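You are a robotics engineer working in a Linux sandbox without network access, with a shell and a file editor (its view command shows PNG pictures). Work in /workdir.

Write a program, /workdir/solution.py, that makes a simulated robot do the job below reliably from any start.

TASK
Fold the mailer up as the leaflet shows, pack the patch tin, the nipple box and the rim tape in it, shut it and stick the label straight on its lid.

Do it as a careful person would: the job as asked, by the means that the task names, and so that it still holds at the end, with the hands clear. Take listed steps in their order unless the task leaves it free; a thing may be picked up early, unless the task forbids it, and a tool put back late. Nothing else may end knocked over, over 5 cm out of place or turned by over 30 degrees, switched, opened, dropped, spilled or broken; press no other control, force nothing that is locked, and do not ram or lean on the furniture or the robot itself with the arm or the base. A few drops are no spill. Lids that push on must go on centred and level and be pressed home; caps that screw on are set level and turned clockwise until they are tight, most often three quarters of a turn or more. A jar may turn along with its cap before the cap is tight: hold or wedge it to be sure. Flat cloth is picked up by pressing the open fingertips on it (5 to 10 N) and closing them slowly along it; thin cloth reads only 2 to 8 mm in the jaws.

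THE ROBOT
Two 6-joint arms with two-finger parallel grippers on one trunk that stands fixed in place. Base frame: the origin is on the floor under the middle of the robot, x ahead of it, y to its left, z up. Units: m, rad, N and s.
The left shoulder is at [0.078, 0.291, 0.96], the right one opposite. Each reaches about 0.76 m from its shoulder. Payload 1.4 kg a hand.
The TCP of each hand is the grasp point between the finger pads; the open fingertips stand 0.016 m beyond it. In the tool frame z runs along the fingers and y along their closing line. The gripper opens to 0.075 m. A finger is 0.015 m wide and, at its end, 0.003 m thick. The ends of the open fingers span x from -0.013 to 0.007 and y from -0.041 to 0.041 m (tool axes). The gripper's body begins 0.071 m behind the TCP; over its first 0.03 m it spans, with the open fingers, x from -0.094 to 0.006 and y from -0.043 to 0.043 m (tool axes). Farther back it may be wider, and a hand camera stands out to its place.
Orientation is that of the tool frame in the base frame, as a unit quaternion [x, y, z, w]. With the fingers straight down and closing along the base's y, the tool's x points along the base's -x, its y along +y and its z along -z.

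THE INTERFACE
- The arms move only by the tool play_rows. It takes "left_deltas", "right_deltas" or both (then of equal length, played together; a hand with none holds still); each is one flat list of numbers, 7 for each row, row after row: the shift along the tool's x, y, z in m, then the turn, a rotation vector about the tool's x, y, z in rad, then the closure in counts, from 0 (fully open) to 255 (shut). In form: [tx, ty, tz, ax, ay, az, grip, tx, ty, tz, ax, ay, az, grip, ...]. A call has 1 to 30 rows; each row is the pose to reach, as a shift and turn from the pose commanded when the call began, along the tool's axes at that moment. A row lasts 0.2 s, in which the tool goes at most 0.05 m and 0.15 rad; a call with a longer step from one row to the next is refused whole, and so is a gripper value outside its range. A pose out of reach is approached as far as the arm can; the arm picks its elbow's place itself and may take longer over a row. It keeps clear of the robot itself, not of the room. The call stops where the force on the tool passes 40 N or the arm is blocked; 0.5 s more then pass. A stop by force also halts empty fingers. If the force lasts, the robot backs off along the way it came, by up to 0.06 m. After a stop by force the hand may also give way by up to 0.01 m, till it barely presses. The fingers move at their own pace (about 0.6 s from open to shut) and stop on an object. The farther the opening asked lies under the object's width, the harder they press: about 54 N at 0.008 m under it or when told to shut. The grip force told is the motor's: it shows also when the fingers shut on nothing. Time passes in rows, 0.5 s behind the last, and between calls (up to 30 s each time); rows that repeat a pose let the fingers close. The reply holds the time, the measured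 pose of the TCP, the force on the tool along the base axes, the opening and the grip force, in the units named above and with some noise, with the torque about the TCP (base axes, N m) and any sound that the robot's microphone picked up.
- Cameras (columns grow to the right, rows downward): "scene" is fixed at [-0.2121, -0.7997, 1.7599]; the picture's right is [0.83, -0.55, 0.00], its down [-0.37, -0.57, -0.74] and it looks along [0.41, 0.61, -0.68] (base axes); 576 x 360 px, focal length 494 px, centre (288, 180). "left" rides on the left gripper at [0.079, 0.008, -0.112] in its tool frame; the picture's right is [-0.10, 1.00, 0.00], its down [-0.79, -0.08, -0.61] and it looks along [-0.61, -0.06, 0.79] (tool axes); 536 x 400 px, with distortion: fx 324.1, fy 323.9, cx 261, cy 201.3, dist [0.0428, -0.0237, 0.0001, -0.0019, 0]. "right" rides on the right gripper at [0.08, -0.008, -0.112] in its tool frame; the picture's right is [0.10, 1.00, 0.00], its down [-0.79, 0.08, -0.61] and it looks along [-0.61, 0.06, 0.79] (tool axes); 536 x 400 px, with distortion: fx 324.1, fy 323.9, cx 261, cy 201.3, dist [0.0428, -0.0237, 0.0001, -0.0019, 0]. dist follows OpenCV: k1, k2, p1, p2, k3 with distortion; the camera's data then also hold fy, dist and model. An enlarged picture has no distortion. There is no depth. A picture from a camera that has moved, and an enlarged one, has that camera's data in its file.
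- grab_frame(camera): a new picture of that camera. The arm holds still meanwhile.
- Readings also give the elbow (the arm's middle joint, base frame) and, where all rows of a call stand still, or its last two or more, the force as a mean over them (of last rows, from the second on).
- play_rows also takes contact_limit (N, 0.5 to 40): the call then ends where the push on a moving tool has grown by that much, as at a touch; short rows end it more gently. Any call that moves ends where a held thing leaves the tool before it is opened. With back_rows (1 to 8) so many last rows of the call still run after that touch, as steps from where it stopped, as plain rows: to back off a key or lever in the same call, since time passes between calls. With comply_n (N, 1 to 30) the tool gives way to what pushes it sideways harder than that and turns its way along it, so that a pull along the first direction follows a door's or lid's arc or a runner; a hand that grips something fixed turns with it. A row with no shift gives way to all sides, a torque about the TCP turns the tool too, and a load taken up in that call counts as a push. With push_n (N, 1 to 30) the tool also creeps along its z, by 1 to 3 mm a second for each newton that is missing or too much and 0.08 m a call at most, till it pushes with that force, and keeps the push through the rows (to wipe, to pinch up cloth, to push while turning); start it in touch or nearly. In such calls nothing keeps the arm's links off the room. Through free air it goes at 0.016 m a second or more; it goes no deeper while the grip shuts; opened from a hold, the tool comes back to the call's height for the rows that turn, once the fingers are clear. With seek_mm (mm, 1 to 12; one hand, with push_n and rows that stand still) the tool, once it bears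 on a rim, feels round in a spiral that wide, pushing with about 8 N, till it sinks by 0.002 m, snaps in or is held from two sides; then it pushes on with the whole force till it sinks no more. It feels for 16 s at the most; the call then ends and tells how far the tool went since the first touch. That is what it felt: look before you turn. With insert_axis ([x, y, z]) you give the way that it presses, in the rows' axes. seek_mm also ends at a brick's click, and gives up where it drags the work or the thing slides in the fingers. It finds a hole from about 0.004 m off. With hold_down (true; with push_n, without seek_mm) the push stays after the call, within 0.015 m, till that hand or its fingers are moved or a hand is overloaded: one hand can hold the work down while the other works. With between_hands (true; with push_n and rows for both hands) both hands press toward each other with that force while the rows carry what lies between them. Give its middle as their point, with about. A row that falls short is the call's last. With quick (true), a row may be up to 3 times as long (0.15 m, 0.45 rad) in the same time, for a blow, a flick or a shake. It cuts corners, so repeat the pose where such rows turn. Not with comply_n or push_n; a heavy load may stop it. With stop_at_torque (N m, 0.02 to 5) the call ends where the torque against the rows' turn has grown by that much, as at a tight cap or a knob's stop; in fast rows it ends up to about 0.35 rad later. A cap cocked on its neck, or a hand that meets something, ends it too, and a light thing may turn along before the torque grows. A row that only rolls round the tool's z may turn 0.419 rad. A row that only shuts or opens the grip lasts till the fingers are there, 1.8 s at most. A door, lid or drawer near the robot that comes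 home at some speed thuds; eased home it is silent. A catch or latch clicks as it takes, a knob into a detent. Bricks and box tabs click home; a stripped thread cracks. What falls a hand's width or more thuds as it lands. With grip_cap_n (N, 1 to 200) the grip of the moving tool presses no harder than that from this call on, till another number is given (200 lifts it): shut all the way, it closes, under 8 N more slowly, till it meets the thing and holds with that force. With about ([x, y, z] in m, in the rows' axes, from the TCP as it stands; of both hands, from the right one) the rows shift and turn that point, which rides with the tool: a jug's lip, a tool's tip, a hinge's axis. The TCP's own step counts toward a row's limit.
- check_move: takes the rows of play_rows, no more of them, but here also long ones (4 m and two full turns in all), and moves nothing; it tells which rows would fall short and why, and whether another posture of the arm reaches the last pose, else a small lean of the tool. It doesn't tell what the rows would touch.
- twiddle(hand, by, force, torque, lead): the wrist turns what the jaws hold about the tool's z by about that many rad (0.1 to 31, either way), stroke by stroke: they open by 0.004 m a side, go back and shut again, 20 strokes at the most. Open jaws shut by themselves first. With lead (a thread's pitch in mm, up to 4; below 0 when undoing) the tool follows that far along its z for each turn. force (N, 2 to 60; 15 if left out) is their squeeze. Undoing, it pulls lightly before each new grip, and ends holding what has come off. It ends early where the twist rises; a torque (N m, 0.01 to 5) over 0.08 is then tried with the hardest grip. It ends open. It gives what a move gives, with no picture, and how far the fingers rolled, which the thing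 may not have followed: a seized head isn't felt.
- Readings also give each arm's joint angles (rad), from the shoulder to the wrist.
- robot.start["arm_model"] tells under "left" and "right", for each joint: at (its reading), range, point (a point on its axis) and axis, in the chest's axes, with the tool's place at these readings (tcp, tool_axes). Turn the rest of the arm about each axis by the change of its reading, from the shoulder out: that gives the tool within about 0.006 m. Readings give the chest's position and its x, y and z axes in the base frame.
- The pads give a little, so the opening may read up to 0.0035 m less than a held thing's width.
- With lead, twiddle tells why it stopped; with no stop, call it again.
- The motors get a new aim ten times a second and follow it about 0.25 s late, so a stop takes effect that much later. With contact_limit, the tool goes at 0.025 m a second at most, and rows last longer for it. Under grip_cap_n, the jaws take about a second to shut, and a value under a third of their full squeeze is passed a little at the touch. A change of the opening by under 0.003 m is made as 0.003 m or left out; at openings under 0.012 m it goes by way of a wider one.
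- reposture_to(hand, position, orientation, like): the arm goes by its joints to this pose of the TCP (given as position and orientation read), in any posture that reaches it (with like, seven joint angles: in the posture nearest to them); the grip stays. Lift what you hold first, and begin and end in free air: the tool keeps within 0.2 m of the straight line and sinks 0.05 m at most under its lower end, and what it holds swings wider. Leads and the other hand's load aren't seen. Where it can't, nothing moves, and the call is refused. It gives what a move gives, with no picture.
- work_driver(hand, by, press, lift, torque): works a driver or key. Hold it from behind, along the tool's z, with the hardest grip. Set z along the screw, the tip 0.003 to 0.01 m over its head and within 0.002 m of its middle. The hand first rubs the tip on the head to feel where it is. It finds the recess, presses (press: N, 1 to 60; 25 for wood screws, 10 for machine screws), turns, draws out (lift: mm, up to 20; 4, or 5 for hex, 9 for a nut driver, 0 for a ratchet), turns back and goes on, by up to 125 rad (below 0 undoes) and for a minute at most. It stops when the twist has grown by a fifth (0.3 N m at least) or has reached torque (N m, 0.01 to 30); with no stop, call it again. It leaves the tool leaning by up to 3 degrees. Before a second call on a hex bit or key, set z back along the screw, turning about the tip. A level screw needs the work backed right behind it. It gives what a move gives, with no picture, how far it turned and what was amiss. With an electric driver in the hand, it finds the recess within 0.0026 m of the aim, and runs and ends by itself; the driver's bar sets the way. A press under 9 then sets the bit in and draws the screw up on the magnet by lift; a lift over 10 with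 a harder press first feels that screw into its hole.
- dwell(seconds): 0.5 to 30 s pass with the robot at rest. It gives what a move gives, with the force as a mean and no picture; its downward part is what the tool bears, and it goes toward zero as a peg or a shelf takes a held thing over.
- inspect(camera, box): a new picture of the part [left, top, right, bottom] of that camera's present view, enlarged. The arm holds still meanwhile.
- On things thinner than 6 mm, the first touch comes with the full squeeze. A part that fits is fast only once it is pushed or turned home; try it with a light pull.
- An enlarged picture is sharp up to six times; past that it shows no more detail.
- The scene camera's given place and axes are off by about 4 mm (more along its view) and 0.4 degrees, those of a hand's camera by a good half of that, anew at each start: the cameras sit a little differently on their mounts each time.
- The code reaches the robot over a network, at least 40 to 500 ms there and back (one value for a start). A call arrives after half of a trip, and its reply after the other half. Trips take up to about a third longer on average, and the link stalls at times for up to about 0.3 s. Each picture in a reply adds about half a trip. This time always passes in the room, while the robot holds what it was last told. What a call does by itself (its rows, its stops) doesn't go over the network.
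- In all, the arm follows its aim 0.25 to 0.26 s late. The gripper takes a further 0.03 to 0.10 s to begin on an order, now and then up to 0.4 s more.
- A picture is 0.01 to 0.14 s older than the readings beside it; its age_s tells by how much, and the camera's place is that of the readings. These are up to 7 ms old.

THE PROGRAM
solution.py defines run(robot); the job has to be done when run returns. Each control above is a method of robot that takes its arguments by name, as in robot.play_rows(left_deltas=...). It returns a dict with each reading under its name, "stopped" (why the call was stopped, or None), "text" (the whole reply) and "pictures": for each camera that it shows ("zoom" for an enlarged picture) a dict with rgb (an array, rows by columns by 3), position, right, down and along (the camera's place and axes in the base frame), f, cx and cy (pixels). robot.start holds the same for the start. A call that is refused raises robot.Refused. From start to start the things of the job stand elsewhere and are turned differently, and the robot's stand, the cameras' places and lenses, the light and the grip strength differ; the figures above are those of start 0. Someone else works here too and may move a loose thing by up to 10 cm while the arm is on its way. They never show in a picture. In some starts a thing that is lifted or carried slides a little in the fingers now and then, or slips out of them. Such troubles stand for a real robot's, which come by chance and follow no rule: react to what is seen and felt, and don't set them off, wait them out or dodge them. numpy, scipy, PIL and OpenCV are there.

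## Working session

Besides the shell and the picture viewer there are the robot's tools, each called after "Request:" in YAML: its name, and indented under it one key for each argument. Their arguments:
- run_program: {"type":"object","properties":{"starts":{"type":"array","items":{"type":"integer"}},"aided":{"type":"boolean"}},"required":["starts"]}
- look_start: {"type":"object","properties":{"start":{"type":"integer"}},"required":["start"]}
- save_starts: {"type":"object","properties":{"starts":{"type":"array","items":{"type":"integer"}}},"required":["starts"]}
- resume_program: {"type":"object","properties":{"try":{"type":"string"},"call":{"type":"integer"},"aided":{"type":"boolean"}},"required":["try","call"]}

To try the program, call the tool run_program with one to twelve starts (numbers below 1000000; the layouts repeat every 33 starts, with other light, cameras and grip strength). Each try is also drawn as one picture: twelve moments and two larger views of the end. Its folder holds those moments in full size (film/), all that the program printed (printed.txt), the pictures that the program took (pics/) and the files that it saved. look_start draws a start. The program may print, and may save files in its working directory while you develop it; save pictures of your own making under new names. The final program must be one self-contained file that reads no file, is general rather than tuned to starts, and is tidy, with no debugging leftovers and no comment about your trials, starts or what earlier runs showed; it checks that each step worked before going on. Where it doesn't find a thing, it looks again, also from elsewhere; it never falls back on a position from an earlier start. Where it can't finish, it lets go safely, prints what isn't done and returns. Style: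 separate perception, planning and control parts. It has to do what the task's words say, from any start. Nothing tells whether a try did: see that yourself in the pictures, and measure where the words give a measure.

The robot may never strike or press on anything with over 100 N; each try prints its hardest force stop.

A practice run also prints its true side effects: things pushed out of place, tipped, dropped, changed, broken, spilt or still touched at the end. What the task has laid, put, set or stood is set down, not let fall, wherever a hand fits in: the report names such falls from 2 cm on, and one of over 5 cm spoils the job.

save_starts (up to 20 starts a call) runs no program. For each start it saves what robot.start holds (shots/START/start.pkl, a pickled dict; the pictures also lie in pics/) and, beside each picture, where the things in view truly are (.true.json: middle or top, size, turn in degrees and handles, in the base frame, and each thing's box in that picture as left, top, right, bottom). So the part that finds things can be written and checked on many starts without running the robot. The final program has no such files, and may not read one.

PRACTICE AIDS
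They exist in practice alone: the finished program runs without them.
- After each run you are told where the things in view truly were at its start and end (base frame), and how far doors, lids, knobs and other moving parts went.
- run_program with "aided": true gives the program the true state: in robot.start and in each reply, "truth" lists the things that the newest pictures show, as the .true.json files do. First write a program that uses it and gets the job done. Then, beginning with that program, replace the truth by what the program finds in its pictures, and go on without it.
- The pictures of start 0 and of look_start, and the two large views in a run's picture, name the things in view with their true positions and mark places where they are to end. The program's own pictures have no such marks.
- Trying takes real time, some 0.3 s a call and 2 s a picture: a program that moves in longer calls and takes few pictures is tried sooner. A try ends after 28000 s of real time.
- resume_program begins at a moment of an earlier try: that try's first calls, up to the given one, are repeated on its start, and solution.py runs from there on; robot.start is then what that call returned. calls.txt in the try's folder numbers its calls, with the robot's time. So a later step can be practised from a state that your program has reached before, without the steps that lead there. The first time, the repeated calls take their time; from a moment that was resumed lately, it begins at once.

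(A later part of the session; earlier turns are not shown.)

```bash
cd /workdir && cat p/f_see.py p/g_eyes.py p/h_plan.py
```

```text
# ---------------------------------------------------------------- perception: pictures and the mailer's edges

class View:
    """A picture and its camera."""

    def __init__(self, picture):
        self.rgb = np.asarray(picture["rgb"])
        u, _, vt = np.linalg.svd(np.stack([picture["right"], picture["down"], picture["along"]], 1))
        self.T = pose(picture["position"], u @ vt)
        self.f = np.array([picture["f"], picture.get("fy", picture["f"])])
        self.centre = np.array([picture["cx"], picture["cy"]]) - 0.5
        self.dist = np.array(picture.get("dist", np.zeros(5)), float)
        self.size = np.array(self.rgb.shape[1::-1])
        self.tan = cv2.GaussianBlur(self.rgb[..., 0].astype(np.float32) - self.rgb[..., 2], (0, 0), 0.7)
        self.hidden = np.zeros(self.rgb.shape[:2], np.uint8)
        self.doubt = np.r_[[0.001] * 3, [0.003] * 3]

    def project(self, P, T=None):
        T = self.T if T is None else T
        Q = (P - T[:3, 3]) @ T[:3, :3]
        x, y = np.moveaxis(Q[..., :2] / np.maximum(Q[..., 2:], 1e-3), -1, 0)
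        k1, k2, p1, p2, k3 = self.dist
        r2 = np.minimum(x * x + y * y, 1.6)
        grow = 1 + r2 * (k1 + r2 * (k2 + r2 * k3))
        return vec(x * grow + 2 * p1 * x * y + p2 * (r2 + 2 * x * x), y * grow + p1 * (r2 + 2 * y * y) + 2 * p2 * x * y) * self.f + self.centre

    def rays(self, pixels):
        K = np.array([[self.f[0], 0, self.centre[0]], [0, self.f[1], self.centre[1]], [0, 0, 1]])
        flat = cv2.undistortPoints(np.reshape(pixels, (-1, 1, 2)).astype(float), K, self.dist)[:, 0]
        return (vec(*flat.T, 1) @ self.T[:3, :3].T).reshape(np.shape(pixels)[:-1] + (3,))

    def at_height(self, pixels, z):
        rays = self.rays(pixels)
        return self.T[:3, 3] + rays * (z - self.T[2, 3]) / rays[..., 2:]

    def hide(self, parts, spare=0.004):
        """Marks where convex things stand in the way."""
        for part in parts:
            depth = (part - self.T[:3, 3]) @ self.T[:3, 2]
            if (depth > 0.02).sum() > 2:
                hull = cv2.convexHull(np.clip(self.project(part[depth > 0.02]), -4000, 4000).astype(np.int32))
                cv2.fillConvexPoly(self.hidden, hull, 1)
                cv2.polylines(self.hidden, [hull], True, 1, int(np.clip(2 * spare * self.f[0] / depth.max(), 1, 60)))

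    def shows(self, pixels):
        return ((pixels > 2) & (pixels < self.size - 3)).all(-1) & (sample(self.hidden, pixels, cv2.INTER_NEAREST) == 0)


def sample(image, pixels, how=cv2.INTER_LINEAR):
    count = int(np.prod(pixels.shape[:-1]))
    rows = np.zeros((count // 1024 + 1, 1024, 2), np.float32)
    rows.reshape(-1, 2)[:count] = np.clip(pixels.reshape(-1, 2), -1e4, 1e4)
    values = cv2.remap(image, rows, None, how, borderMode=cv2.BORDER_REPLICATE)
    return values.reshape((-1,) + image.shape[2:])[:count].reshape(pixels.shape[:-1] + image.shape[2:])


def trace_rims():
    """Samples of all panels' rims: panel, point and outward way in its frame, and the crease there (-1: a cut)."""
    names, rims = list(PANELS), []
    for index, (name, panel) in enumerate(PANELS.items()):
        points, ways = rim_points(panel.shape, 0.005)
        outward = ways[:, ::-1] * [1, -1]
        if name == "base":
            for flip in grid(SIDES, SIDES).T:
                slot = rim_points(SLOT * flip, 0.005)
                points, outward = np.vstack([points, slot[0]]), np.vstack([outward, slot[1][:, ::-1] * [1, -1] * flip.prod()])
        points, outward, crease = panel.lift(points), panel.lift(outward), np.full(len(points), -1)
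        for other, neighbour in PANELS.items():
            if other == panel.parent or neighbour.parent == name:
                beyond = apply(inv(neighbour.flat) @ panel.flat, points + 0.5 * MM * outward)[:, [0, 2]]
                crease[inside(neighbour.shape, beyond)] = CREASES.index(name if other == panel.parent else other)
        rims.append((np.full(len(points), names.index(name)), points, outward, crease))
    return [np.concatenate(column) for column in zip(*rims)]


def lineage(name):
    return [name] + lineage(PANELS[name].parent) if name != "base" else []


RIM_PANEL, RIM_POINT, RIM_OUTWARD, RIM_CREASE = trace_rims()
TURNS_WITH = np.array([[crease in lineage(name) for crease in CREASES] for name in PANELS])


class Edges:
    """The mailer's edges as a camera at T should see them."""

    def __init__(self, mailer, view, T, panels=None):
        frames = np.array(list(mailer.frames().values()))
        eye = place(inv(frames), T[:3, 3])
        folded = np.r_[[abs(mailer[name]) > 25 for name in CREASES], True]
        keep = folded[RIM_CREASE]
        if panels is not None:
            keep &= np.isin(RIM_PANEL, panels)
        index = np.flatnonzero(keep)
        panel = RIM_PANEL[index]
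        local = RIM_POINT[index] + EY * np.sign(eye[panel, 1:2]) * CARD / 2
        P, outward = place(frames[panel], local), place(frames[panel], local + MM * RIM_OUTWARD[index])
        along = place(frames[panel], local + MM * np.cross(EY, RIM_OUTWARD[index]))
        pixels = view.project(P, T)
        way = unit(view.project(along, T) - pixels)
        normal = way[:, ::-1] * [1, -1]
        spread = dot(normal, view.project(outward, T) - pixels)
        scale = view.f[0] * MM / norm(P - T[:3, 3])
        seen = view.shows(pixels) & ((P - T[:3, 3]) @ T[:3, 2] > 0.03) & (np.abs(spread) > 0.06 * scale)
        for i, other in enumerate(PANELS.values()):
            rel = apply(inv(frames[i]), outward)
            ray = unit(eye[i] - rel)
            for face in SIDES:
                reach = (face * CARD / 2 - rel[:, 1]) / np.where(np.abs(ray[:, 1]) < 1e-6, 1e-6, ray[:, 1])
                test = np.flatnonzero(seen & (panel != i) & (reach > 0.3 * MM) & (reach < norm(eye[i] - rel)))
                seen[test] = ~inside(other.shape, (rel + reach[:, None] * ray)[test][:, [0, 2]])
        self.frames, self.panel, self.cut = frames, panel[seen], RIM_CREASE[index][seen] < 0
        self.P, self.pixels, self.normal, self.scale = P[seen], pixels[seen], (normal * np.sign(spread)[:, None])[seen], scale[seen]

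    def strengths(self, view, offsets):
        """How much the picture looks like the card's end at these pixel offsets across each edge."""
        def tan(step):
            return sample(view.tan, self.pixels[:, None] + (offsets + step)[..., None] * self.normal[:, None])

        within, beyond = tan(-1.0), tan(1.0)
        drop = (within - beyond) / (np.maximum(np.maximum(within, beyond), 0) + 25)
        strength = np.maximum(drop, -drop * np.where(self.cut, 0.3, 0.8)[:, None]) * np.clip((within - 8) / 12, 0, 1)
        return strength * view.shows(self.pixels[:, None] + offsets[..., None] * self.normal[:, None])

    def match(self, view, reach):
        """The likeliest true place of each edge within reach (px), and a weight for it."""
        offsets = np.linspace(-1, 1, 2 * int(np.clip(2 * reach.max(initial=1), 6, 40)) + 1) * (reach[:, None] + 1)
        strength = self.strengths(view, offsets)
        best = np.clip(np.argmax(strength * np.exp(-0.4 * (offsets / reach[:, None]) ** 2), 1), 1, offsets.shape[1] - 2)
        row = np.arange(len(best))
        a, b, c = (strength[row, best + k] for k in (-1, 0, 1))
        fine = np.clip(0.5 * (a - c) / (a - 2 * b + c - 1e-6), -1, 1) * (offsets[:, 1] - offsets[:, 0])
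        return offsets[row, best] + fine, np.clip((b - 0.05) / 0.15, 0, 1) * np.where(self.cut, 1, 0.3)

    def score(self, view, slack):
        """How well the picture bears these edges out; each that is missing counts against them."""
        offsets = np.linspace(-1, 1, 7) * np.maximum(1, slack / MM * self.scale)[:, None]
        strength = self.strengths(view, offsets) * (1 - 0.3 * np.linspace(-1, 1, 7) ** 2)
        return float(((np.minimum(strength.max(1, initial=0), 0.3) - 0.08) * np.where(self.cut, 1, 0.5)).sum())


def moved(mailer, x):
    """The mailer shifted by x[:2], turned by x[2] and folded further by the rest (all angles in rad)."""
    T = shift(*x[:2]) @ mailer.T @ turn(EZ, np.degrees(x[2]))
    return Mailer(T, {name: mailer[name] + np.degrees(change) for name, change in zip(CREASES, x[3:])})


class Fit:
    """Fits the mailer's pose and angles, and small errors of the cameras, to the edges in the views."""

    def __init__(self, guess, views, doubt, reaches=(6, 4, 3, 2, 1.5, 1.2, 1.2), cameras=None):
        count = 3 + len(CREASES)
        prior = 1 / np.concatenate([doubt] + [view.doubt for view in views]) ** 2
        x = np.zeros(len(prior))
        if cameras is not None:
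            x[count:] = cameras
        for reach in reaches:
            mailer = moved(guess, x[:count])
            J, miss, weight, soft, panel = (np.concatenate(part) for part in zip(*[
                self.rows(mailer, view, x, count + 6 * i, reach) for i, view in enumerate(views)]))
            step = np.zeros(len(x))
            for _ in range(3):
                trust = weight / (1 + ((miss - J @ step) / soft) ** 2) ** 2
                self.information = (J.T * trust) @ J
                step = np.linalg.solve(self.information + np.diag(prior), J.T @ (trust * miss) - prior * x)
            x += step
        self.mailer, self.cameras = moved(guess, x[:count]), x[count:].reshape(-1, 6)
        self.doubt = np.sqrt(np.diag(np.linalg.inv(self.information + np.diag(prior))))[:count]
        good = (weight > 0) & (np.abs(miss - J @ step) < 1.5 * soft)
        self.expected, self.found = (np.bincount(panel[which], minlength=len(PANELS)) for which in (slice(None), good))

    @staticmethod
    def rows(mailer, view, x, column, reach):
        T = view.T @ twist(x[column:column + 6])
        edges = Edges(mailer, view, T)
        P = edges.P
        miss, weight = edges.match(view, np.maximum(reach * edges.scale, 1.5))
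        pull = np.stack([dot(view.project(P + 1e-5 * way, T) - edges.pixels, edges.normal) for way in np.eye(3)], 1) / 1e-5
        J = np.zeros((len(P), len(x)))
        J[:, :2], J[:, 2] = pull[:, :2], np.cross(P - mailer.T[:3, 3], pull)[:, 2]
        levers = np.cross(edges.frames[1:, :3, 2], P[:, None] - edges.frames[1:, :3, 3])
        J[:, 3:3 + len(CREASES)] = dot(levers, pull[:, None]) * TURNS_WITH[edges.panel]
        J[:, column:column + 6] = -np.c_[pull @ T[:3, :3], np.cross(P - T[:3, 3], pull) @ T[:3, :3]]
        noise = np.hypot(0.5, 0.6 * edges.scale)
        return J, miss, weight / noise ** 2, np.maximum(0.6, 0.55 * reach * edges.scale), edges.panel


def doubts(shift_by=1e-6, turn_by=1e-4, fold_by=1e-4, folds=None):
    """Standard doubt of the mailer's place (m), heading and angles (degrees), in the order that Fit takes."""
    return np.r_[shift_by, shift_by, np.radians([turn_by] + [(folds or {}).get(name, fold_by) for name in CREASES])]


def likeliest_place(guess, views, span, swing):
    """The mailer at the place within this span (m) and swing (degrees) where blurred views bear its edges out best."""
    steps = np.arange(-span, span + 0.001, 0.008)
    x, y, angle = grid(steps, steps, np.arange(-swing, swing + 1, 3.0))
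    places, total = shift(x, y) @ guess.T @ turn(EZ, angle), 0
    for view in views:
        edges = Edges(guess, view, view.T)
        some = np.flatnonzero(edges.cut)[::4]
        if len(some):
            soft = cv2.GaussianBlur(view.tan, (0, 0), 3 * np.median(edges.scale))
            pixels, step = view.project(apply(places @ inv(guess.T), edges.P[some])), 4 * (edges.normal * edges.scale[:, None])[some]
            within, beyond = sample(soft, pixels - step), sample(soft, pixels + step)
            total = total + (np.clip((within - beyond) / (np.maximum(within, beyond).clip(0) + 25), 0, 0.3) * view.shows(pixels)).sum(1)
    return guess.bent({}, places[np.argmax(total)])


class Track:
    """The mailer as the views show it. `worked` are the creases whose angles were guessed only roughly."""

    def __init__(self, guess, views, worked=(), span=0.024, swing=9):
        self.views = views
        self.fit = max((self.fitted(start) for start in (guess, likeliest_place(guess, views, span, swing))), key=self.worth)
        for name in CREASES:
            if kind(name) != "top" and (name in worked or self.share([name]) < 0.45):
                self.scan(name, 0.5 if name in worked else 2.5)
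        self.mailer = self.fit.mailer.bent({name: max(0.0, self.fit.mailer[name]) for name in CREASES if PANELS[name].parent == "base"})

    def fitted(self, mailer):
        return Fit(mailer, self.views, doubts(0.005, 2, 3), (7, 5, 3, 2, 1.5, 1.2))

    def score(self, mailer, slack):
        return sum(Edges(mailer, view, view.T @ twist(error)).score(view, slack) for view, error in zip(self.views, self.fit.cameras))

    def worth(self, fit):
        return sum(Edges(fit.mailer, view, view.T @ twist(error)).score(view, 0.0015) for view, error in zip(self.views, fit.cameras))

    def share(self, names):
        """How much of these panels' edges was found where it should be."""
        index = [list(PANELS).index(name) for name in names]
        return (self.fit.found[index].sum() + 5) / (self.fit.expected[index].sum() + 5)

    def scan(self, name, lead):
        """Tries a crease at all angles, and takes another one if that is better by the lead."""
        mailer, creases = self.fit.mailer, [name] + [("top", name[1])] * (kind(name) == "inner")
        angles = np.arange(-24 * (PANELS[name].parent != "base"), 200 if len(creases) > 1 else 130, 4.0) / len(creases)
        shapes = [mailer.bent(dict.fromkeys(creases, angle)) for angle in angles]
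        scores = np.array([self.score(shape, 0.003) for shape in shapes]) - 0.02 * np.abs(angles - mailer[name])
        for index in np.argsort(-scores)[:2]:
            if abs(angles[index] - self.fit.mailer[name]) > 3:
                other = self.fitted(shapes[index])
                if self.worth(other) > self.worth(self.fit) + lead + 0.02 * (abs(angles[index] - mailer[name]) - abs(self.fit.mailer[name] - mailer[name])):
                    self.fit = other


def sight_blank(view, blank, rough):
    """A camera's pose in the flat blank's frame and the root of that measurement's weight, or None."""
    view.doubt = np.r_[[0.02] * 3, [0.06] * 3]
    leads = grid((-0.05, 0, 0.05), (-0.05, 0, 0.05)).T if rough else [(0, 0)]
    fits = [Fit(blank, [view], doubts(), (20, 14, 9, 6, 4, 2.5, 1.5, 1.2), np.r_[0, 0, 0, lead, 0]) for lead in leads]
    fit = max(fits, key=lambda fit: fit.found.sum())
    if fit.found.sum() < max(60, 0.5 * fit.expected.sum()):
        return None
    spread = 2 * np.linalg.inv(fit.information[-6:, -6:] + np.eye(6)) + np.diag([0.0003 ** 2] * 3 + [0.0012 ** 2] * 3)
    return inv(blank.T) @ view.T @ twist(fit.cameras[0]), np.linalg.cholesky(np.linalg.inv(spread)).T


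# The corners of the open fingers that stand out most in a hand's own picture (tool frame).
TIP_CORNERS = np.array([[5.7, 38.75, 15.5], [5.7, -38.75, 15.5]]) * MM


def sight_fingertips(view, mount):
    """Pixels of the open fingertips; nan where one does not stand out from its background."""
    tips = []
    for guess in view.project(TIP_CORNERS, mount):
        pixels = guess + np.stack(np.meshgrid(np.arange(-22, 22, 0.25), np.arange(-22, 30, 0.25)), -1)
        light = cv2.GaussianBlur(sample(view.rgb.max(2).astype(np.float32), pixels), (0, 0), 2)
        dark, bright = np.percentile(light[-20:], 10), np.percentile(light[:100], 30)
        _, labels = cv2.connectedComponents((light < (dark + bright) / 2).astype(np.uint8))
        finger = pixels[labels == np.bincount(labels[-1], labels[-1] > 0).argmax()]
        top = finger[finger[:, 1] < finger[:, 1].min() + 3]
        sharp = bright > 2 * dark + 15 and np.ptp(top[:, 0]) < 9 and top[:, 1].min() > guess[1] - 20
        tips.append([top[:, 0].mean(), top[:, 1].min()] if sharp else [np.nan, np.nan])
    return np.array(tips)


def find_blank(view, table):
    """Rough poses of the flat blank in a wide view, the likeliest first, each with its score."""
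    cell, low = 0.006, np.array([-0.15, -0.75])
    points = vec(*np.meshgrid(low[0] + cell * np.arange(220), low[1] + cell * np.arange(250), indexing="ij"), table + CARD)
    pixels = view.project(points)
    r, g, b = np.moveaxis(sample(view.rgb, pixels).astype(np.float32) + 8, -1, 0)
    known = view.shows(pixels) & (np.maximum(r, g) > 70)
    warmth = (r - b) / r
    split = np.mean(np.percentile(warmth[known], (30, 93)))
    card = (np.clip((warmth - split) / 0.06, -1, 1) * known).astype(np.float32)
    cells = vec(*np.meshgrid(*[cell * np.arange(-57, 58)] * 2, indexing="ij"), 0)
    blank = np.any([inside(panel.shape, apply(inv(panel.flat), cells)[..., [0, 2]]) for panel in PANELS.values()], 0).astype(np.uint8)
    ring = cv2.dilate(blank, np.ones((7, 7))) - blank
    pattern = (blank / blank.sum() - ring / ring.sum()).astype(np.float32)
    found = []
    for angle in np.arange(0, 360, 3.0):
        fit = cv2.matchTemplate(card, cv2.warpAffine(pattern, cv2.getRotationMatrix2D((57, 57), angle, 1), (115, 115)), cv2.TM_CCORR)
        _, score, _, (j, i) = cv2.minMaxLoc(fit)
        found.append((score, shift(*(low + cell * np.array([i + 57, j + 57])), table + CARD / 2) @ turn(EZ, angle)))
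    return sorted(found, key=lambda pair: -pair[0])


def adjust(arms, sightings, fingertips, blank):
    """Fits the arms' errors and the blank's place to the sightings of the blank and of the fingertips."""
    n = len(ERROR_MEAN)

    def placed(x):
        return shift(*x[:2]) @ blank @ turn(EZ, np.degrees(x[2]))

    def misses(x):
        out = [x[-3:] / 0.05]
        for i, arm in enumerate(arms):
            errors = x[i * n:(i + 1) * n]
            out.append((errors - arm.usual_errors()) / ERROR_SPREAD)
            if sightings[arm]:
                views, seen, weights = zip(*sightings[arm])
                cameras = arm.camera(np.array([view.q for view in views]), errors)
                out.append((np.array(weights) @ untwist(inv(placed(x[-3:]) @ np.array(seen)) @ cameras)[..., None]).ravel())
                tips = views[0].project(TIP_CORNERS, arm.mount @ twist(errors[6:12]))
                out.append(np.nan_to_num(tips - fingertips[arm]).ravel() / 0.6)
        return np.concatenate(out)

    x, left_over = settle(misses, np.r_[arms[0].errors, arms[1].errors, 0, 0, 0], 3.0)
    for i, arm in enumerate(arms):
        arm.errors = x[i * n:(i + 1) * n]
    return placed(x[-3:]), np.sqrt(np.mean(left_over ** 2))


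class Eyes:
    """Takes pictures and gives each its camera's true pose and a mask of the arms."""

    def __init__(self, rig):
        self.rig = rig
        self.wide = View(rig.robot.start["pictures"]["scene"])
        self.scene_error = np.eye(4)
        self.scene_doubt = np.r_[0.004, 0.004, 0.008, [0.007] * 3]
        for arm in rig.arms:
            view = View(rig.robot.start["pictures"].get(arm.side) or self.grab(arm.side))
            arm.mount = inv(arm.linkage.forward(arm.q)[0]) @ view.T

    def grab(self, camera):
        return self.rig.robot.grab_frame(camera=camera)["pictures"][camera]

    def zoom(self, camera, pixels, size):
        """An enlarged picture of the part around these pixels."""
        low, high = pixels.min(0), pixels.max(0)
        half = size * np.clip(((high - low) / size).max() / 2, 0.085, 0.5)
        middle = np.clip((low + high) / 2, half, size - half)
        box = [int(round(value)) for value in (*(middle - half), *(middle + half))]
        return self.rig.robot.inspect(camera=camera, box=box)["pictures"]["zoom"]

    def scene(self, points=None, spare=0.02):
        """The scene camera's picture, enlarged round the points if there are any."""
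        if points is None:
            view = View(self.grab("scene"))
        else:
            around = (points[:, None] + spare * np.vstack([np.eye(3), -np.eye(3)])).reshape(-1, 3)
            view = View(self.zoom("scene", self.wide.project(around, self.scene_error @ self.wide.T), self.wide.size))
        view.T, view.doubt = self.scene_error @ view.T, self.scene_doubt
        for arm in self.rig.arms:
            view.hide(arm_parts(arm, arm.q, arm.width), 0.008)
        return view

    def hand(self, arm):
        view, other = View(self.grab(arm.side)), self.rig.other(arm)
        view.q = arm.linkage.inverse(view.T @ inv(arm.mount))
        view.T = arm.camera(view.q)
        view.hide([apply(arm.true(view.q), part) for part in hand_parts(arm.width)[:5]])
        view.hide(arm_parts(other, other.q, other.width), 0.008)
        return view


# ---------------------------------------------------------------- planning

def leaning(lean, toward, roll):
    """Tool orientations whose wrist leans from the vertical toward a heading, with the camera's side toward another."""
    up = vec(sind(lean) * cosd(toward), sind(lean) * sind(toward), cosd(lean))
    tilt = rot(unit(np.cross(EZ, up)) * np.radians(lean)[..., None])
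    return tilt @ axes(-EZ, vec(cosd(roll), sind(roll), 0))


def hiding(arm, T, eye, points):
    """The share of the points that the arm hides from the eye, for each of its poses."""
    starts, ends = arm.linkage.bones(arm.solve(T))
    spine = np.concatenate([np.linspace(starts, ends, 5, axis=2).reshape(len(T), -1, 3), apply(T, grid((-0.05, 0.03), [0], (-0.1, -0.04)).T)], 1)
    return (norm(np.cross(spine[:, :, None] - eye, unit(points - eye))) < 0.055).any(1).mean(1)


def rest_pose(arm, eye, points):
    """A pose high up on the arm's own side in which it hides the least of these points from the eye."""
    x, y, lean = grid((0.2, 0.26, 0.32), (0.2, 0.3, 0.4, 0.5), (0, 30))
    z, home = 0.99 + lean * 0.002, np.degrees(np.arctan2(arm.linkage.foot[1] - y * arm.sign, arm.linkage.foot[0] - x))
    T = pose(vec(x, y * arm.sign, z), leaning(lean, home, home))
    return T[np.argmin(hiding(arm, T, eye, points) + 9 * (arm.linkage.room(arm.solve(T)) < 0.08) + 0.2 * norm(vec(x - 0.24, y - 0.36, z - 0.99)))]


def watch_pose(space, arm, eye, mailer):
    """A pose at the mailer's side from which the hand sees it, out of the way of the other hand and of the eye."""
    x, y, z, lean, roll = grid((-0.15, -0.1, -0.05, 0), (0.19, 0.23, 0.27), (0.17, 0.21, 0.25), (0, 12, 24, 36), (-20, 0, 20))
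    away, middle = np.degrees(np.arctan2(arm.sign * y, x - 0.01)), place(mailer.T, [0, 0.01, 0.05])
    T = pose(mailer.T[:3, 3] + vec(x, arm.sign * y, z), leaning(lean, away, away + roll))
    points, sight = mailer.points()[::4], place(inv(T), middle) - arm.mount[:3, 3]
    tight = np.maximum(0.025 - space.margin(arm, T, OPEN, np.vstack([space.fixed(), points])), 0)
    cost = 3 * hiding(arm, T, eye, points[::4]) + 3 * norm(unit(sight) - unit([-0.43, 0, 0.9])) + norm(sight) + np.abs(x + 0.07)
    return T[np.argmin(cost + 100 * tight + 10 * (0.13 - arm.sign * T[:, 1, 3]).clip(0))]


def viewpoints(arm, target, distances):
    """Hand poses from which its camera looks down at the target."""
    lean, toward, roll, distance = grid((10, 25, 40, 55), np.arange(0, 360, 30), np.arange(0, 360, 30), distances)
    R = leaning(lean, toward, roll)
    sight = R @ unit([-0.5, 0, 0.87])
    return pose(target - sight * distance[:, None] - R @ arm.mount[:3, 3], R)[sight[:, 2] < -0.72]


def survey_poses(space, arm, blank, other, count):
    """Poses as unlike as may be from which a hand sees the flat blank, in the order of a short tour."""
    T = viewpoints(arm, place(blank, [0, 0.03, 0]), (0.27, 0.33))
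    hand = apply(T, np.vstack(hand_parts(OPEN)))
    T = T[(hand[..., 2].min(1) > space.table + 0.11) & (hand[..., 0].max(1) < 0.64)]
    T = T[space.margin(arm, T, OPEN, space.fixed(), other=other) > 0.025]
    q = arm.solve(T)
    apart = norm((q[:, None] - q[None]) * [1, 1, 1, 1.2, 1.5, 0.6])
    chosen = [int(norm(q - arm.aim_q).argmin())]
    while len(chosen) < count:
        chosen.append(int(apart[chosen].min(0).argmax()))
    tours = [[chosen[0], *order] for order in itertools.permutations(chosen[1:])]
    return T[min(tours, key=lambda tour: np.abs(np.diff(q[tour + chosen[:1]], axis=0)).max(1).sum())]
```

```bash
cd /workdir && cat p/i_strokes.py
```

```text
class Strokes:
    """Candidates for one piece of work by one hand: the same stations, each with its stage of the work,
    the opening and the mailer's shape there, but with other hand poses."""

    def __init__(self, touched, cost=0.0):
        self.touched, self.cost = touched, cost
        self.stations = []

    def add(self, stage, T, opening, shape):
        self.stations.append((stage, T, opening, shape))

    def clearances(self, space, arm, other, floor):
        """Each candidate's least clearance; one that falls under the floor is not followed further."""
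        least = np.where(self.cost + np.zeros(len(self.stations[0][1])) < 1, 1.0, -1.0)
        for _, T, opening, shape in self.stations[::4] + self.stations[2::4] + self.stations[1::2]:
            alive = least > floor
            least[~alive] -= 0.001
            if alive.any():
                touched, card = shape.parted(self.touched)
                points = np.vstack([space.fixed(), card[card[:, 2] > space.table + 0.005]])
                least[alive] = np.minimum(least[alive], space.margin(arm, T[alive], opening, points, touched, other))
        return least


class Stroke:
    """The candidate that was picked."""

    def __init__(self, arm, strokes, index, room, worth):
        self.arm, self.room, self.worth, self.panel, self.hold = arm, room, worth, strokes.touched[0], None
        self.stages, poses, self.openings, self.shapes = zip(*strokes.stations)
        self.poses = np.array([T[index] for T in poses])

    def __getitem__(self, stage):
        return self.poses[[name == stage for name in self.stages]]

    def opening(self, stage):
        return self.openings[self.stages.index(stage)]

    def swept(self):
        """Points that the arm passes."""
        return thinned(np.vstack([arm_points(self.arm, q, opening) for q, opening in zip(self.arm.solve(self.poses), self.openings)]), 0.02)


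def search(space, arm, make, bounds, other=None):
    """The stroke with the most room for its cost that `make` gives for values within the bounds.
    `other` are the points that the other arm takes up, if it is at work."""
    random, (low, high) = np.random.default_rng(0), np.array(bounds, float).T
    x, floor = random.uniform(low, high, (700, len(low))), -0.004
    for spread in (0.12, 0.06, 0.03, 0.0):
        strokes = make(*x.T)
        room = strokes.clearances(space, arm, other, floor)
        worth = np.minimum(room, 0.016) - strokes.cost + np.minimum(room - 0.006, 0) * 3
        order = np.argsort(-worth)
        stroke, floor = Stroke(arm, strokes, order[0], room[order[0]], worth[order[0]]), max(floor, min(room[order[:6]].min() - 0.002, 0.006))
        stroke.x, stroke.strokes, stroke.index = x[order[0]], strokes, order[0]
        if room.max() < -0.045:
            break
        x = x[np.tile(order[:6], 20)]
        x[6:] = np.clip(x[6:] + spread * (high - low) * random.normal(size=x[6:].shape), low, high)
    return stroke


def course(mailer, *changes, step=12):
    """The shapes on the mailer's way through the changes of its angles."""
    shapes = [mailer]
    for change in changes:
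        start = shapes[-1]
        count = int(np.ceil(max(abs(value - start[name]) for name, value in change.items()) / step))
        shapes += [start.bent({name: start[name] + (value - start[name]) * k / count for name, value in change.items()})
                   for k in range(1, count + 1)]
    return shapes


def thinned(points, cell):
    return points[np.unique(np.round(points / cell).astype(int), axis=0, return_index=True)[1]]


def clasp(x, z, slant, flip):
    """The tool in a panel's frame, with the tips at (x, z) on both faces; it comes in over the free end,
    slanted toward the panel's z by so many degrees. The sign of `flip` tells which way round it is."""
    back = vec(cosd(slant), 0, sind(slant))
    R = axes(-back, np.where(flip < 0, -1, 1)[..., None] * np.cross(back, EY))
    return pose(vec(x, 0, z) - R @ TIP, R)


def prod(x, y, tilt, aside, z, slant, flip):
    """The tool in a crease's frame, closing across the crease. A point at the fingers' ends, `aside` of their middle,
    is at (x, y, z), and the tool stands like a panel that is folded by `tilt`."""
    return shift(x, y, 0) @ turn(EZ, tilt) @ shift(5.5 * MM * np.abs(sind(slant)), -aside, 0) @ clasp(0, z, slant, flip)


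def tilted(mailer, right, back, roll):
    """Tool orientations that lean by so many degrees to the mailer's right and back."""
    return mailer.T[:3, :3] @ leaning(np.hypot(right, back), np.degrees(np.arctan2(back, right)), roll)


def free_edge(name):
    return 69 * MM if kind(name) == "inner" else PANELS[name].length


def pinches(mailer, name, lift, z, slant, flip):
    """One fingertip stands by the crease of a lying panel, the other at its free edge, and the hand rolls over the first."""
    length = free_edge(name) * cosd(mailer[name])
    span = min(OPEN, length + 3 * MM)
    level, C = 90 - np.degrees(CARD / span), mailer.crease(name)
    strokes = Strokes([name], np.abs(slant) * 0.0004 + np.abs(z) * 0.02 + (name == "front") * (np.abs(z) < 0.026))
    stations = [("in", 0.006, 0.02 + free_edge(name) * sind(mailer[name] + 12), 0), ("down", 0.006, 0, 0), ("down", 0, 0, 0)]
    stations += [("roll", 0, 0, roll) for roll in np.linspace(0, lift, 5)] + [("out", 0.006, 0.04, lift)]
    for stage, x, y, roll in stations:
        T = C @ prod(length - span + x, CARD / 2 + y, level + roll, span / 2, z, slant, flip)
        strokes.add(stage, T, span, mailer.bent({name: mailer[name] + roll}))
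    return strokes


def turnings(mailer, name, ahead, there, back, along, slant, flip, depth=0.022):
    """The jaws go over a panel's cut edge (so far along it), shut, lead the card through the shapes `there` and `back`,
    and leave. They come in turned `ahead` of the panel, so that its edge lies on one finger and its face under the other."""
    index = np.flatnonzero((RIM_PANEL == list(PANELS).index(name)) & (RIM_CREASE < 0))
    index = index[(along * (len(index) - 1)).astype(int)]
    rim, outward, way = RIM_POINT[index][:, [0, 2]], RIM_OUTWARD[index][:, [0, 2]], vec(cosd(slant), sind(slant))
    tips = rim - depth * way
    pad = [tips + up * way + across * way[:, ::-1] * [1, -1] for up in (-0.004, 0.6 * depth) for across in (-0.008, 0.008)]
    good = (dot(way, outward) > 0.45) & inside(PANELS[name].shape, np.array(pad)).all(0) & (tips[:, 0] > 0.018)
    strokes, grip, edge = Strokes([name], 1.0 * ~good), clasp(*tips.T, slant, flip), rim[:, 0]
    opening = 0.018 + depth * np.tan(np.radians(abs(ahead))) if ahead else 0.03
    T = mailer.frame(name) @ shift(edge) @ turn(EZ, ahead) @ shift(-edge, (edge - tips[:, 0]) * np.tan(np.radians(ahead)) / 2) @ grip
    strokes.add("in", T @ shift(z=-depth - 0.015), opening, mailer)
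    strokes.add("over", T, opening, mailer)
    for stage, shape in [("there", shape) for shape in there] + [("back", shape) for shape in back]:
        T = shape.frame(name) @ grip
        strokes.add(stage, T, CARD, shape)
    strokes.add("open", T, 0.036, shape)
    strokes.add("out", T @ shift(z=-depth - 0.015), 0.036, shape)
    return strokes


def against(F, outline, T, opening=0.0):
    """The poses T, shifted square to a panel till a finger just touches its outer face;
    also the fingers' points in the panel's frame, with a height of -1 where they are beside it."""
    up, side, share = grid(np.arange(0, 0.06, 0.004), SIDES, (0, 0.5, 1))
    across = side * (opening / 2 + 0.003 + np.maximum(0.17 * up, 0.33 * up - 0.0045))
    local = apply(inv(F) @ T, vec(0.0065 - share * (0.011 + up), across, TIP[2] - up))
    local[..., 1] = np.where(inside(outline, local[..., [0, 2]]), local[..., 1], -1)
    depth = np.maximum(local[..., 1].max(-1), -0.003) + CARD / 2
    return pose(-depth[:, None] * F[..., :3, 1]) @ T, local - (depth[:, None, None] - CARD / 2) * EY


def sweeps(shapes, name, reaches, z, *leans, foot=None):
    """The shut fingers go behind a panel and push on its outer face through the shapes. The leans are the tool's
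    (to the right, to the back, roll) at first, and their change on the way. Where it leans over the panel,
    the fingers bear on the free edge. Where the panel's wall could give way, they bear near that wall's `foot`."""
    first, change, length = np.array(leans[:3]), np.array(leans[3:]), PANELS[name].length
    strokes = Strokes([name], norm(change.T) * 0.00003 + (name == "front") * (np.abs(z) < 0.026))
    for share, shape in zip(np.linspace(0, 1, len(shapes)), shapes):
        F, R, reach = shape.frame(name), tilted(shape, *(first + share * change)), np.interp(share, (0, 0.6, 1), reaches)
        back = -R[..., 2] @ F[:3, :3]
        ahead = np.degrees(np.arctan2(back[:, 1], back[:, 0])).clip(0) * (foot is None)
        strokes.cost = strokes.cost + 0.00003 * ahead + (ahead > 70)
        F = F @ shift(length) @ turn(EZ, ahead) @ shift(-length)
        T, fingers = against(F, PANELS[name].shape, pose(place(F, vec(reach, 0, z)) - R @ TIP, R))
        if foot is not None:
            height = np.abs(fingers[..., 2] - foot)
            lever = np.where(fingers[..., 1] > -0.002 - 0.1 * height, height / fingers[..., 0].clip(0.005), 0).max(1)
            strokes.cost = strokes.cost + 0.02 * (lever * abs(cosd(shape[name])) - 0.5).clip(0)
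        if not share:
            under = pose(-0.007 * F[:, :3, 1]) @ T
            strokes.add("in", pose((length - reach + 0.012) * F[:, :3, 0]) @ under, 0.0, shape)
            strokes.add("under", under, 0.0, shape)
        strokes.add("there", T, 0.0, shape)
    return strokes


def presses(shapes, x, y, way, slant, flip, opening=0.07):
    """Both open fingertips come down on card that lies flat, either side of (x, y), and stay on it through the shapes."""
    lying = [name for name in PANELS if all(abs(shape[crease]) < 3 for shape in shapes for crease in lineage(name))]
    spot = shift(x, y, CARD / 2) @ turn(EZ, way)
    soles = apply(spot, grid((-0.045, -0.033, 0.033, 0.045), (-0.012, 0.012), [0]).T)
    borne = np.any([inside(PANELS[name].shape, apply(inv(PANELS[name].flat), soles)[..., [0, 2]]) for name in lying], 0).all(1)
    local = spot @ turn(EX, 90) @ prod(0, 0, 90, 0, 0, slant, flip)
    strokes = Strokes(["base"], ~borne + 0.03 * np.hypot(x, y) + np.abs(slant) * 0.0002)
    strokes.add("in", shift(z=0.04) @ shapes[0].T @ local, opening, shapes[0])
    for shape in shapes:
        strokes.add("down", shape.T @ local, opening, shape)
    return strokes


def holds(shapes, line, x, y, *rest):
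    """Presses that keep the mailer in place; the nearer to the line of a push (a point and a way), the better."""
    strokes = presses(shapes, x, y, *rest)
    if line:
        strokes.cost = strokes.cost + 0.1 * np.abs(np.cross(vec(x, y, 0) - line[0], line[1])[:, 2])
    return strokes


class Slide:
    """Plans how the mailer slides over the table between the things. A place is (x, y, heading)."""

    CELL, CORNER = 0.002, np.array([-0.1, -0.8])

    def __init__(self, mailer, space):
        free = np.ones((600, 800), np.uint8)
        for points in space.things.values():
            low = points[points[:, 2] < space.table + 0.03]
            cv2.fillConvexPoly(free, cv2.convexHull(((low[:, :2] - self.CORNER)[:, ::-1] / self.CELL).astype(np.int32)), 0)
        self.room = cv2.distanceTransform(free, cv2.DIST_L2, 5) * self.CELL
        self.shape = thinned(mailer.bent({}, np.eye(4)).points() * [1, 1, 0], 0.02).astype(np.float32)
        self.start, self.height = np.r_[mailer.T[:2, 3], heading(mailer.T)], mailer.T[2, 3]
        self.nearest = space.front + (0.045 if mailer["front"] > 60 else 0.06)

    def poses(self, places):
        return shift(places[..., 0], places[..., 1], self.height) @ turn(EZ, places[..., 2])

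    def clearance(self, places):
        points = apply(self.poses(places).astype(np.float32), self.shape)[..., :2]
        return sample(self.room, (points - self.CORNER)[..., ::-1] / self.CELL).min(-1)

    def places(self, wish):
        """Free places, those nearest to the wish first."""
        places = wish + grid(np.arange(-3, 8) * 0.015, np.arange(-7, 8) * 0.02, np.arange(-7, 8) * 4).T
        places = places[places[:, 0] > self.nearest]
        cost = (((places - wish) / [0.02, 0.04, 8]) ** 2).sum(1) + (np.maximum(0.02 - self.clearance(places), 0) / 0.006) ** 4
        return places[np.argsort(cost)]

    def way(self, goal):
        """Poses from the start to the goal."""
        vias = (self.start + goal) / 2 + grid(np.arange(-3, 4) * 0.02, np.arange(-4, 5) * 0.02, np.arange(-3, 4) * 8).T
        ways = np.concatenate([np.linspace(self.start, vias, 6, False, axis=1), np.linspace(vias, goal, 7, axis=1)], 1)
        length = norm(np.diff(ways, axis=1) * [1, 1, 0.004]).sum(1)
        tight = (np.maximum(0.02 - self.clearance(ways), 0) ** 2).mean(1) * 1000
        return self.poses(ways[np.argmin(length + tight + (vias[:, 0] < self.nearest))])


def first(results):
    return next((result for result in results if result), None)


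FLIP = (-1, 1)
BACK_EARS, FRONT_EARS = ([(name, -side) for side in SIDES] for name in ("back ear", "front ear"))


class Planner:
    """Finds a stroke for each piece of work on a given mailer; None where there is none."""

    def __init__(self, space, arms):
        self.space, self.arms, self.need = space, arms, 0.004

    def own(self, name):
        """The arm on a side panel's side, or both for a panel in the middle."""
        return self.arms if isinstance(name, str) else [arm for arm in self.arms if arm.sign == -name[1]]

    def alone(self, makers, bounds, arms=None, other=None):
        found = [search(self.space, arm, make, bounds, other) for make in makers for arm in arms or self.arms]
        return max((stroke for stroke in found if stroke.room > self.need), key=lambda stroke: stroke.worth, default=None)

    def with_hold(self, makers, bounds, arms, pushes=False):
        """A stroke, and in its `hold` a press by the other hand that keeps the mailer in place meanwhile."""
        found = []
        for stroke in filter(None, (self.alone(makers, bounds, [arm]) for arm in arms)):
            tips = place(inv(stroke.shapes[0].T) @ stroke["there"], TIP)
            line = (tips[0], unit((tips[-1] - tips[0]) * [1, 1, 0])) if pushes else None
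            stroke.hold = self.alone([partial(holds, stroke.shapes[::3], line)], [(-0.19, 0.19), (-0.06, 0.12), (0, 180), (-45, 45), FLIP],
                                     [arm for arm in self.arms if arm is not stroke.arm], stroke.swept())
            found += [stroke] if stroke.hold else []
        return max(found, key=lambda stroke: stroke.worth + stroke.hold.worth, default=None)

    def shove(self, mailer, way):
        return self.alone([partial(presses, [mailer.bent({}, T) for T in way])], [(-0.04, 0.04), (-0.015, 0.015), (0, 180), (-45, 45), FLIP])

    def pinch(self, mailer, name):
        half = 0.065 if name == "front" else 0.008 if kind(name) == "inner" else 0.012
        return first(self.alone([partial(pinches, mailer, name, lift)], [(-half, half), (-most, most), FLIP], self.own(name))
                     for most, lift in ((10, 55), (10, 45), (20, 45)))

    def front_sweep(self, mailer):
        return self.with_hold([partial(sweeps, course(mailer, {"front": 149}), "front", [0.054] * 3)],
                              [(-0.06, 0.06), (-25, 25), (-35, 0), (-180, 180), (0, 0), (-10, 25), (0, 0)], self.arms, True)

    def leads(self, mailer, name, ways):
        """Each way is an angle ahead and the changes there and back."""
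        makers = []
        for ahead, there, back in ways:
            shapes = course(mailer.bent({name: mailer[name] + ahead}), *there)
            makers.append(partial(turnings, mailer, name, ahead, shapes, course(shapes[-1], *back)))
        return self.alone(makers, [(0, 1), (-100, 100), FLIP], self.own(name))

    def carry(self, mailer, way):
        """Slides the mailer along by its front wall."""
        shapes = [mailer.bent({}, T) for T in way]
        return self.alone([partial(turnings, mailer, "front", 0, shapes, shapes[-1:])], [(0, 1), (-45, 45), FLIP])

    def back_lift(self, mailer, ear):
        """Leads the back wall up by its ear."""
        return first(self.leads(mailer, ear, [(20, [{"back": top, ear: last}], [{"back": 0.55 * top - 3}]) for last in (35, 55)])
                     for top in (92, 80, 70, 60) if 0.5 * top > mailer["back"] + 7)

    def back_fold(self, mailer, ear):
        """Leads the back wall on, far past upright; its ear is bent straight so that it passes over the side panel."""
        there = [{"back": 95, ear: 5}, {"back": 146, ear: -20}]
        return self.leads(mailer, ear, [(ahead, there, [{"back": 84, ear: 0}]) for ahead in (-min(20, mailer[ear]), 0)])

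    def front_start(self, mailer):
        """The pinch of the front wall, if the sweep can follow it."""
        return self.front_sweep(mailer.bent({"front": 25})) and self.pinch(mailer, "front")

    def back_start(self, mailer):
        """The pinch of a back ear by which the back wall can then be raised and folded."""
        return first(self.back_fold(mailer.bent({"back": 45, ear: 31}), ear) and self.back_lift(mailer.bent({ear: 21}), ear)
                     and self.pinch(mailer, ear) for ear in BACK_EARS)

    def ear_sweep(self, mailer, ear, top):
        low = min(PANELS[ear].low, PANELS[ear].high, key=lambda z: place(mailer.frame(ear), z * EZ)[2])
        z, side = low - np.sign(low) * 0.009, ear[1]
        return self.with_hold([partial(sweeps, course(mailer, {ear: top}), ear, (0.04, 0.034, 0.042), foot=low + np.sign(low) * 0.0035)],
                              [(z, z), sorted((0, 50 * side)), (-45, 30), (-180, 180), sorted((-45 * side, 20 * side)), (-50, 30), (-90, 90)],
                              self.own(ear))
```

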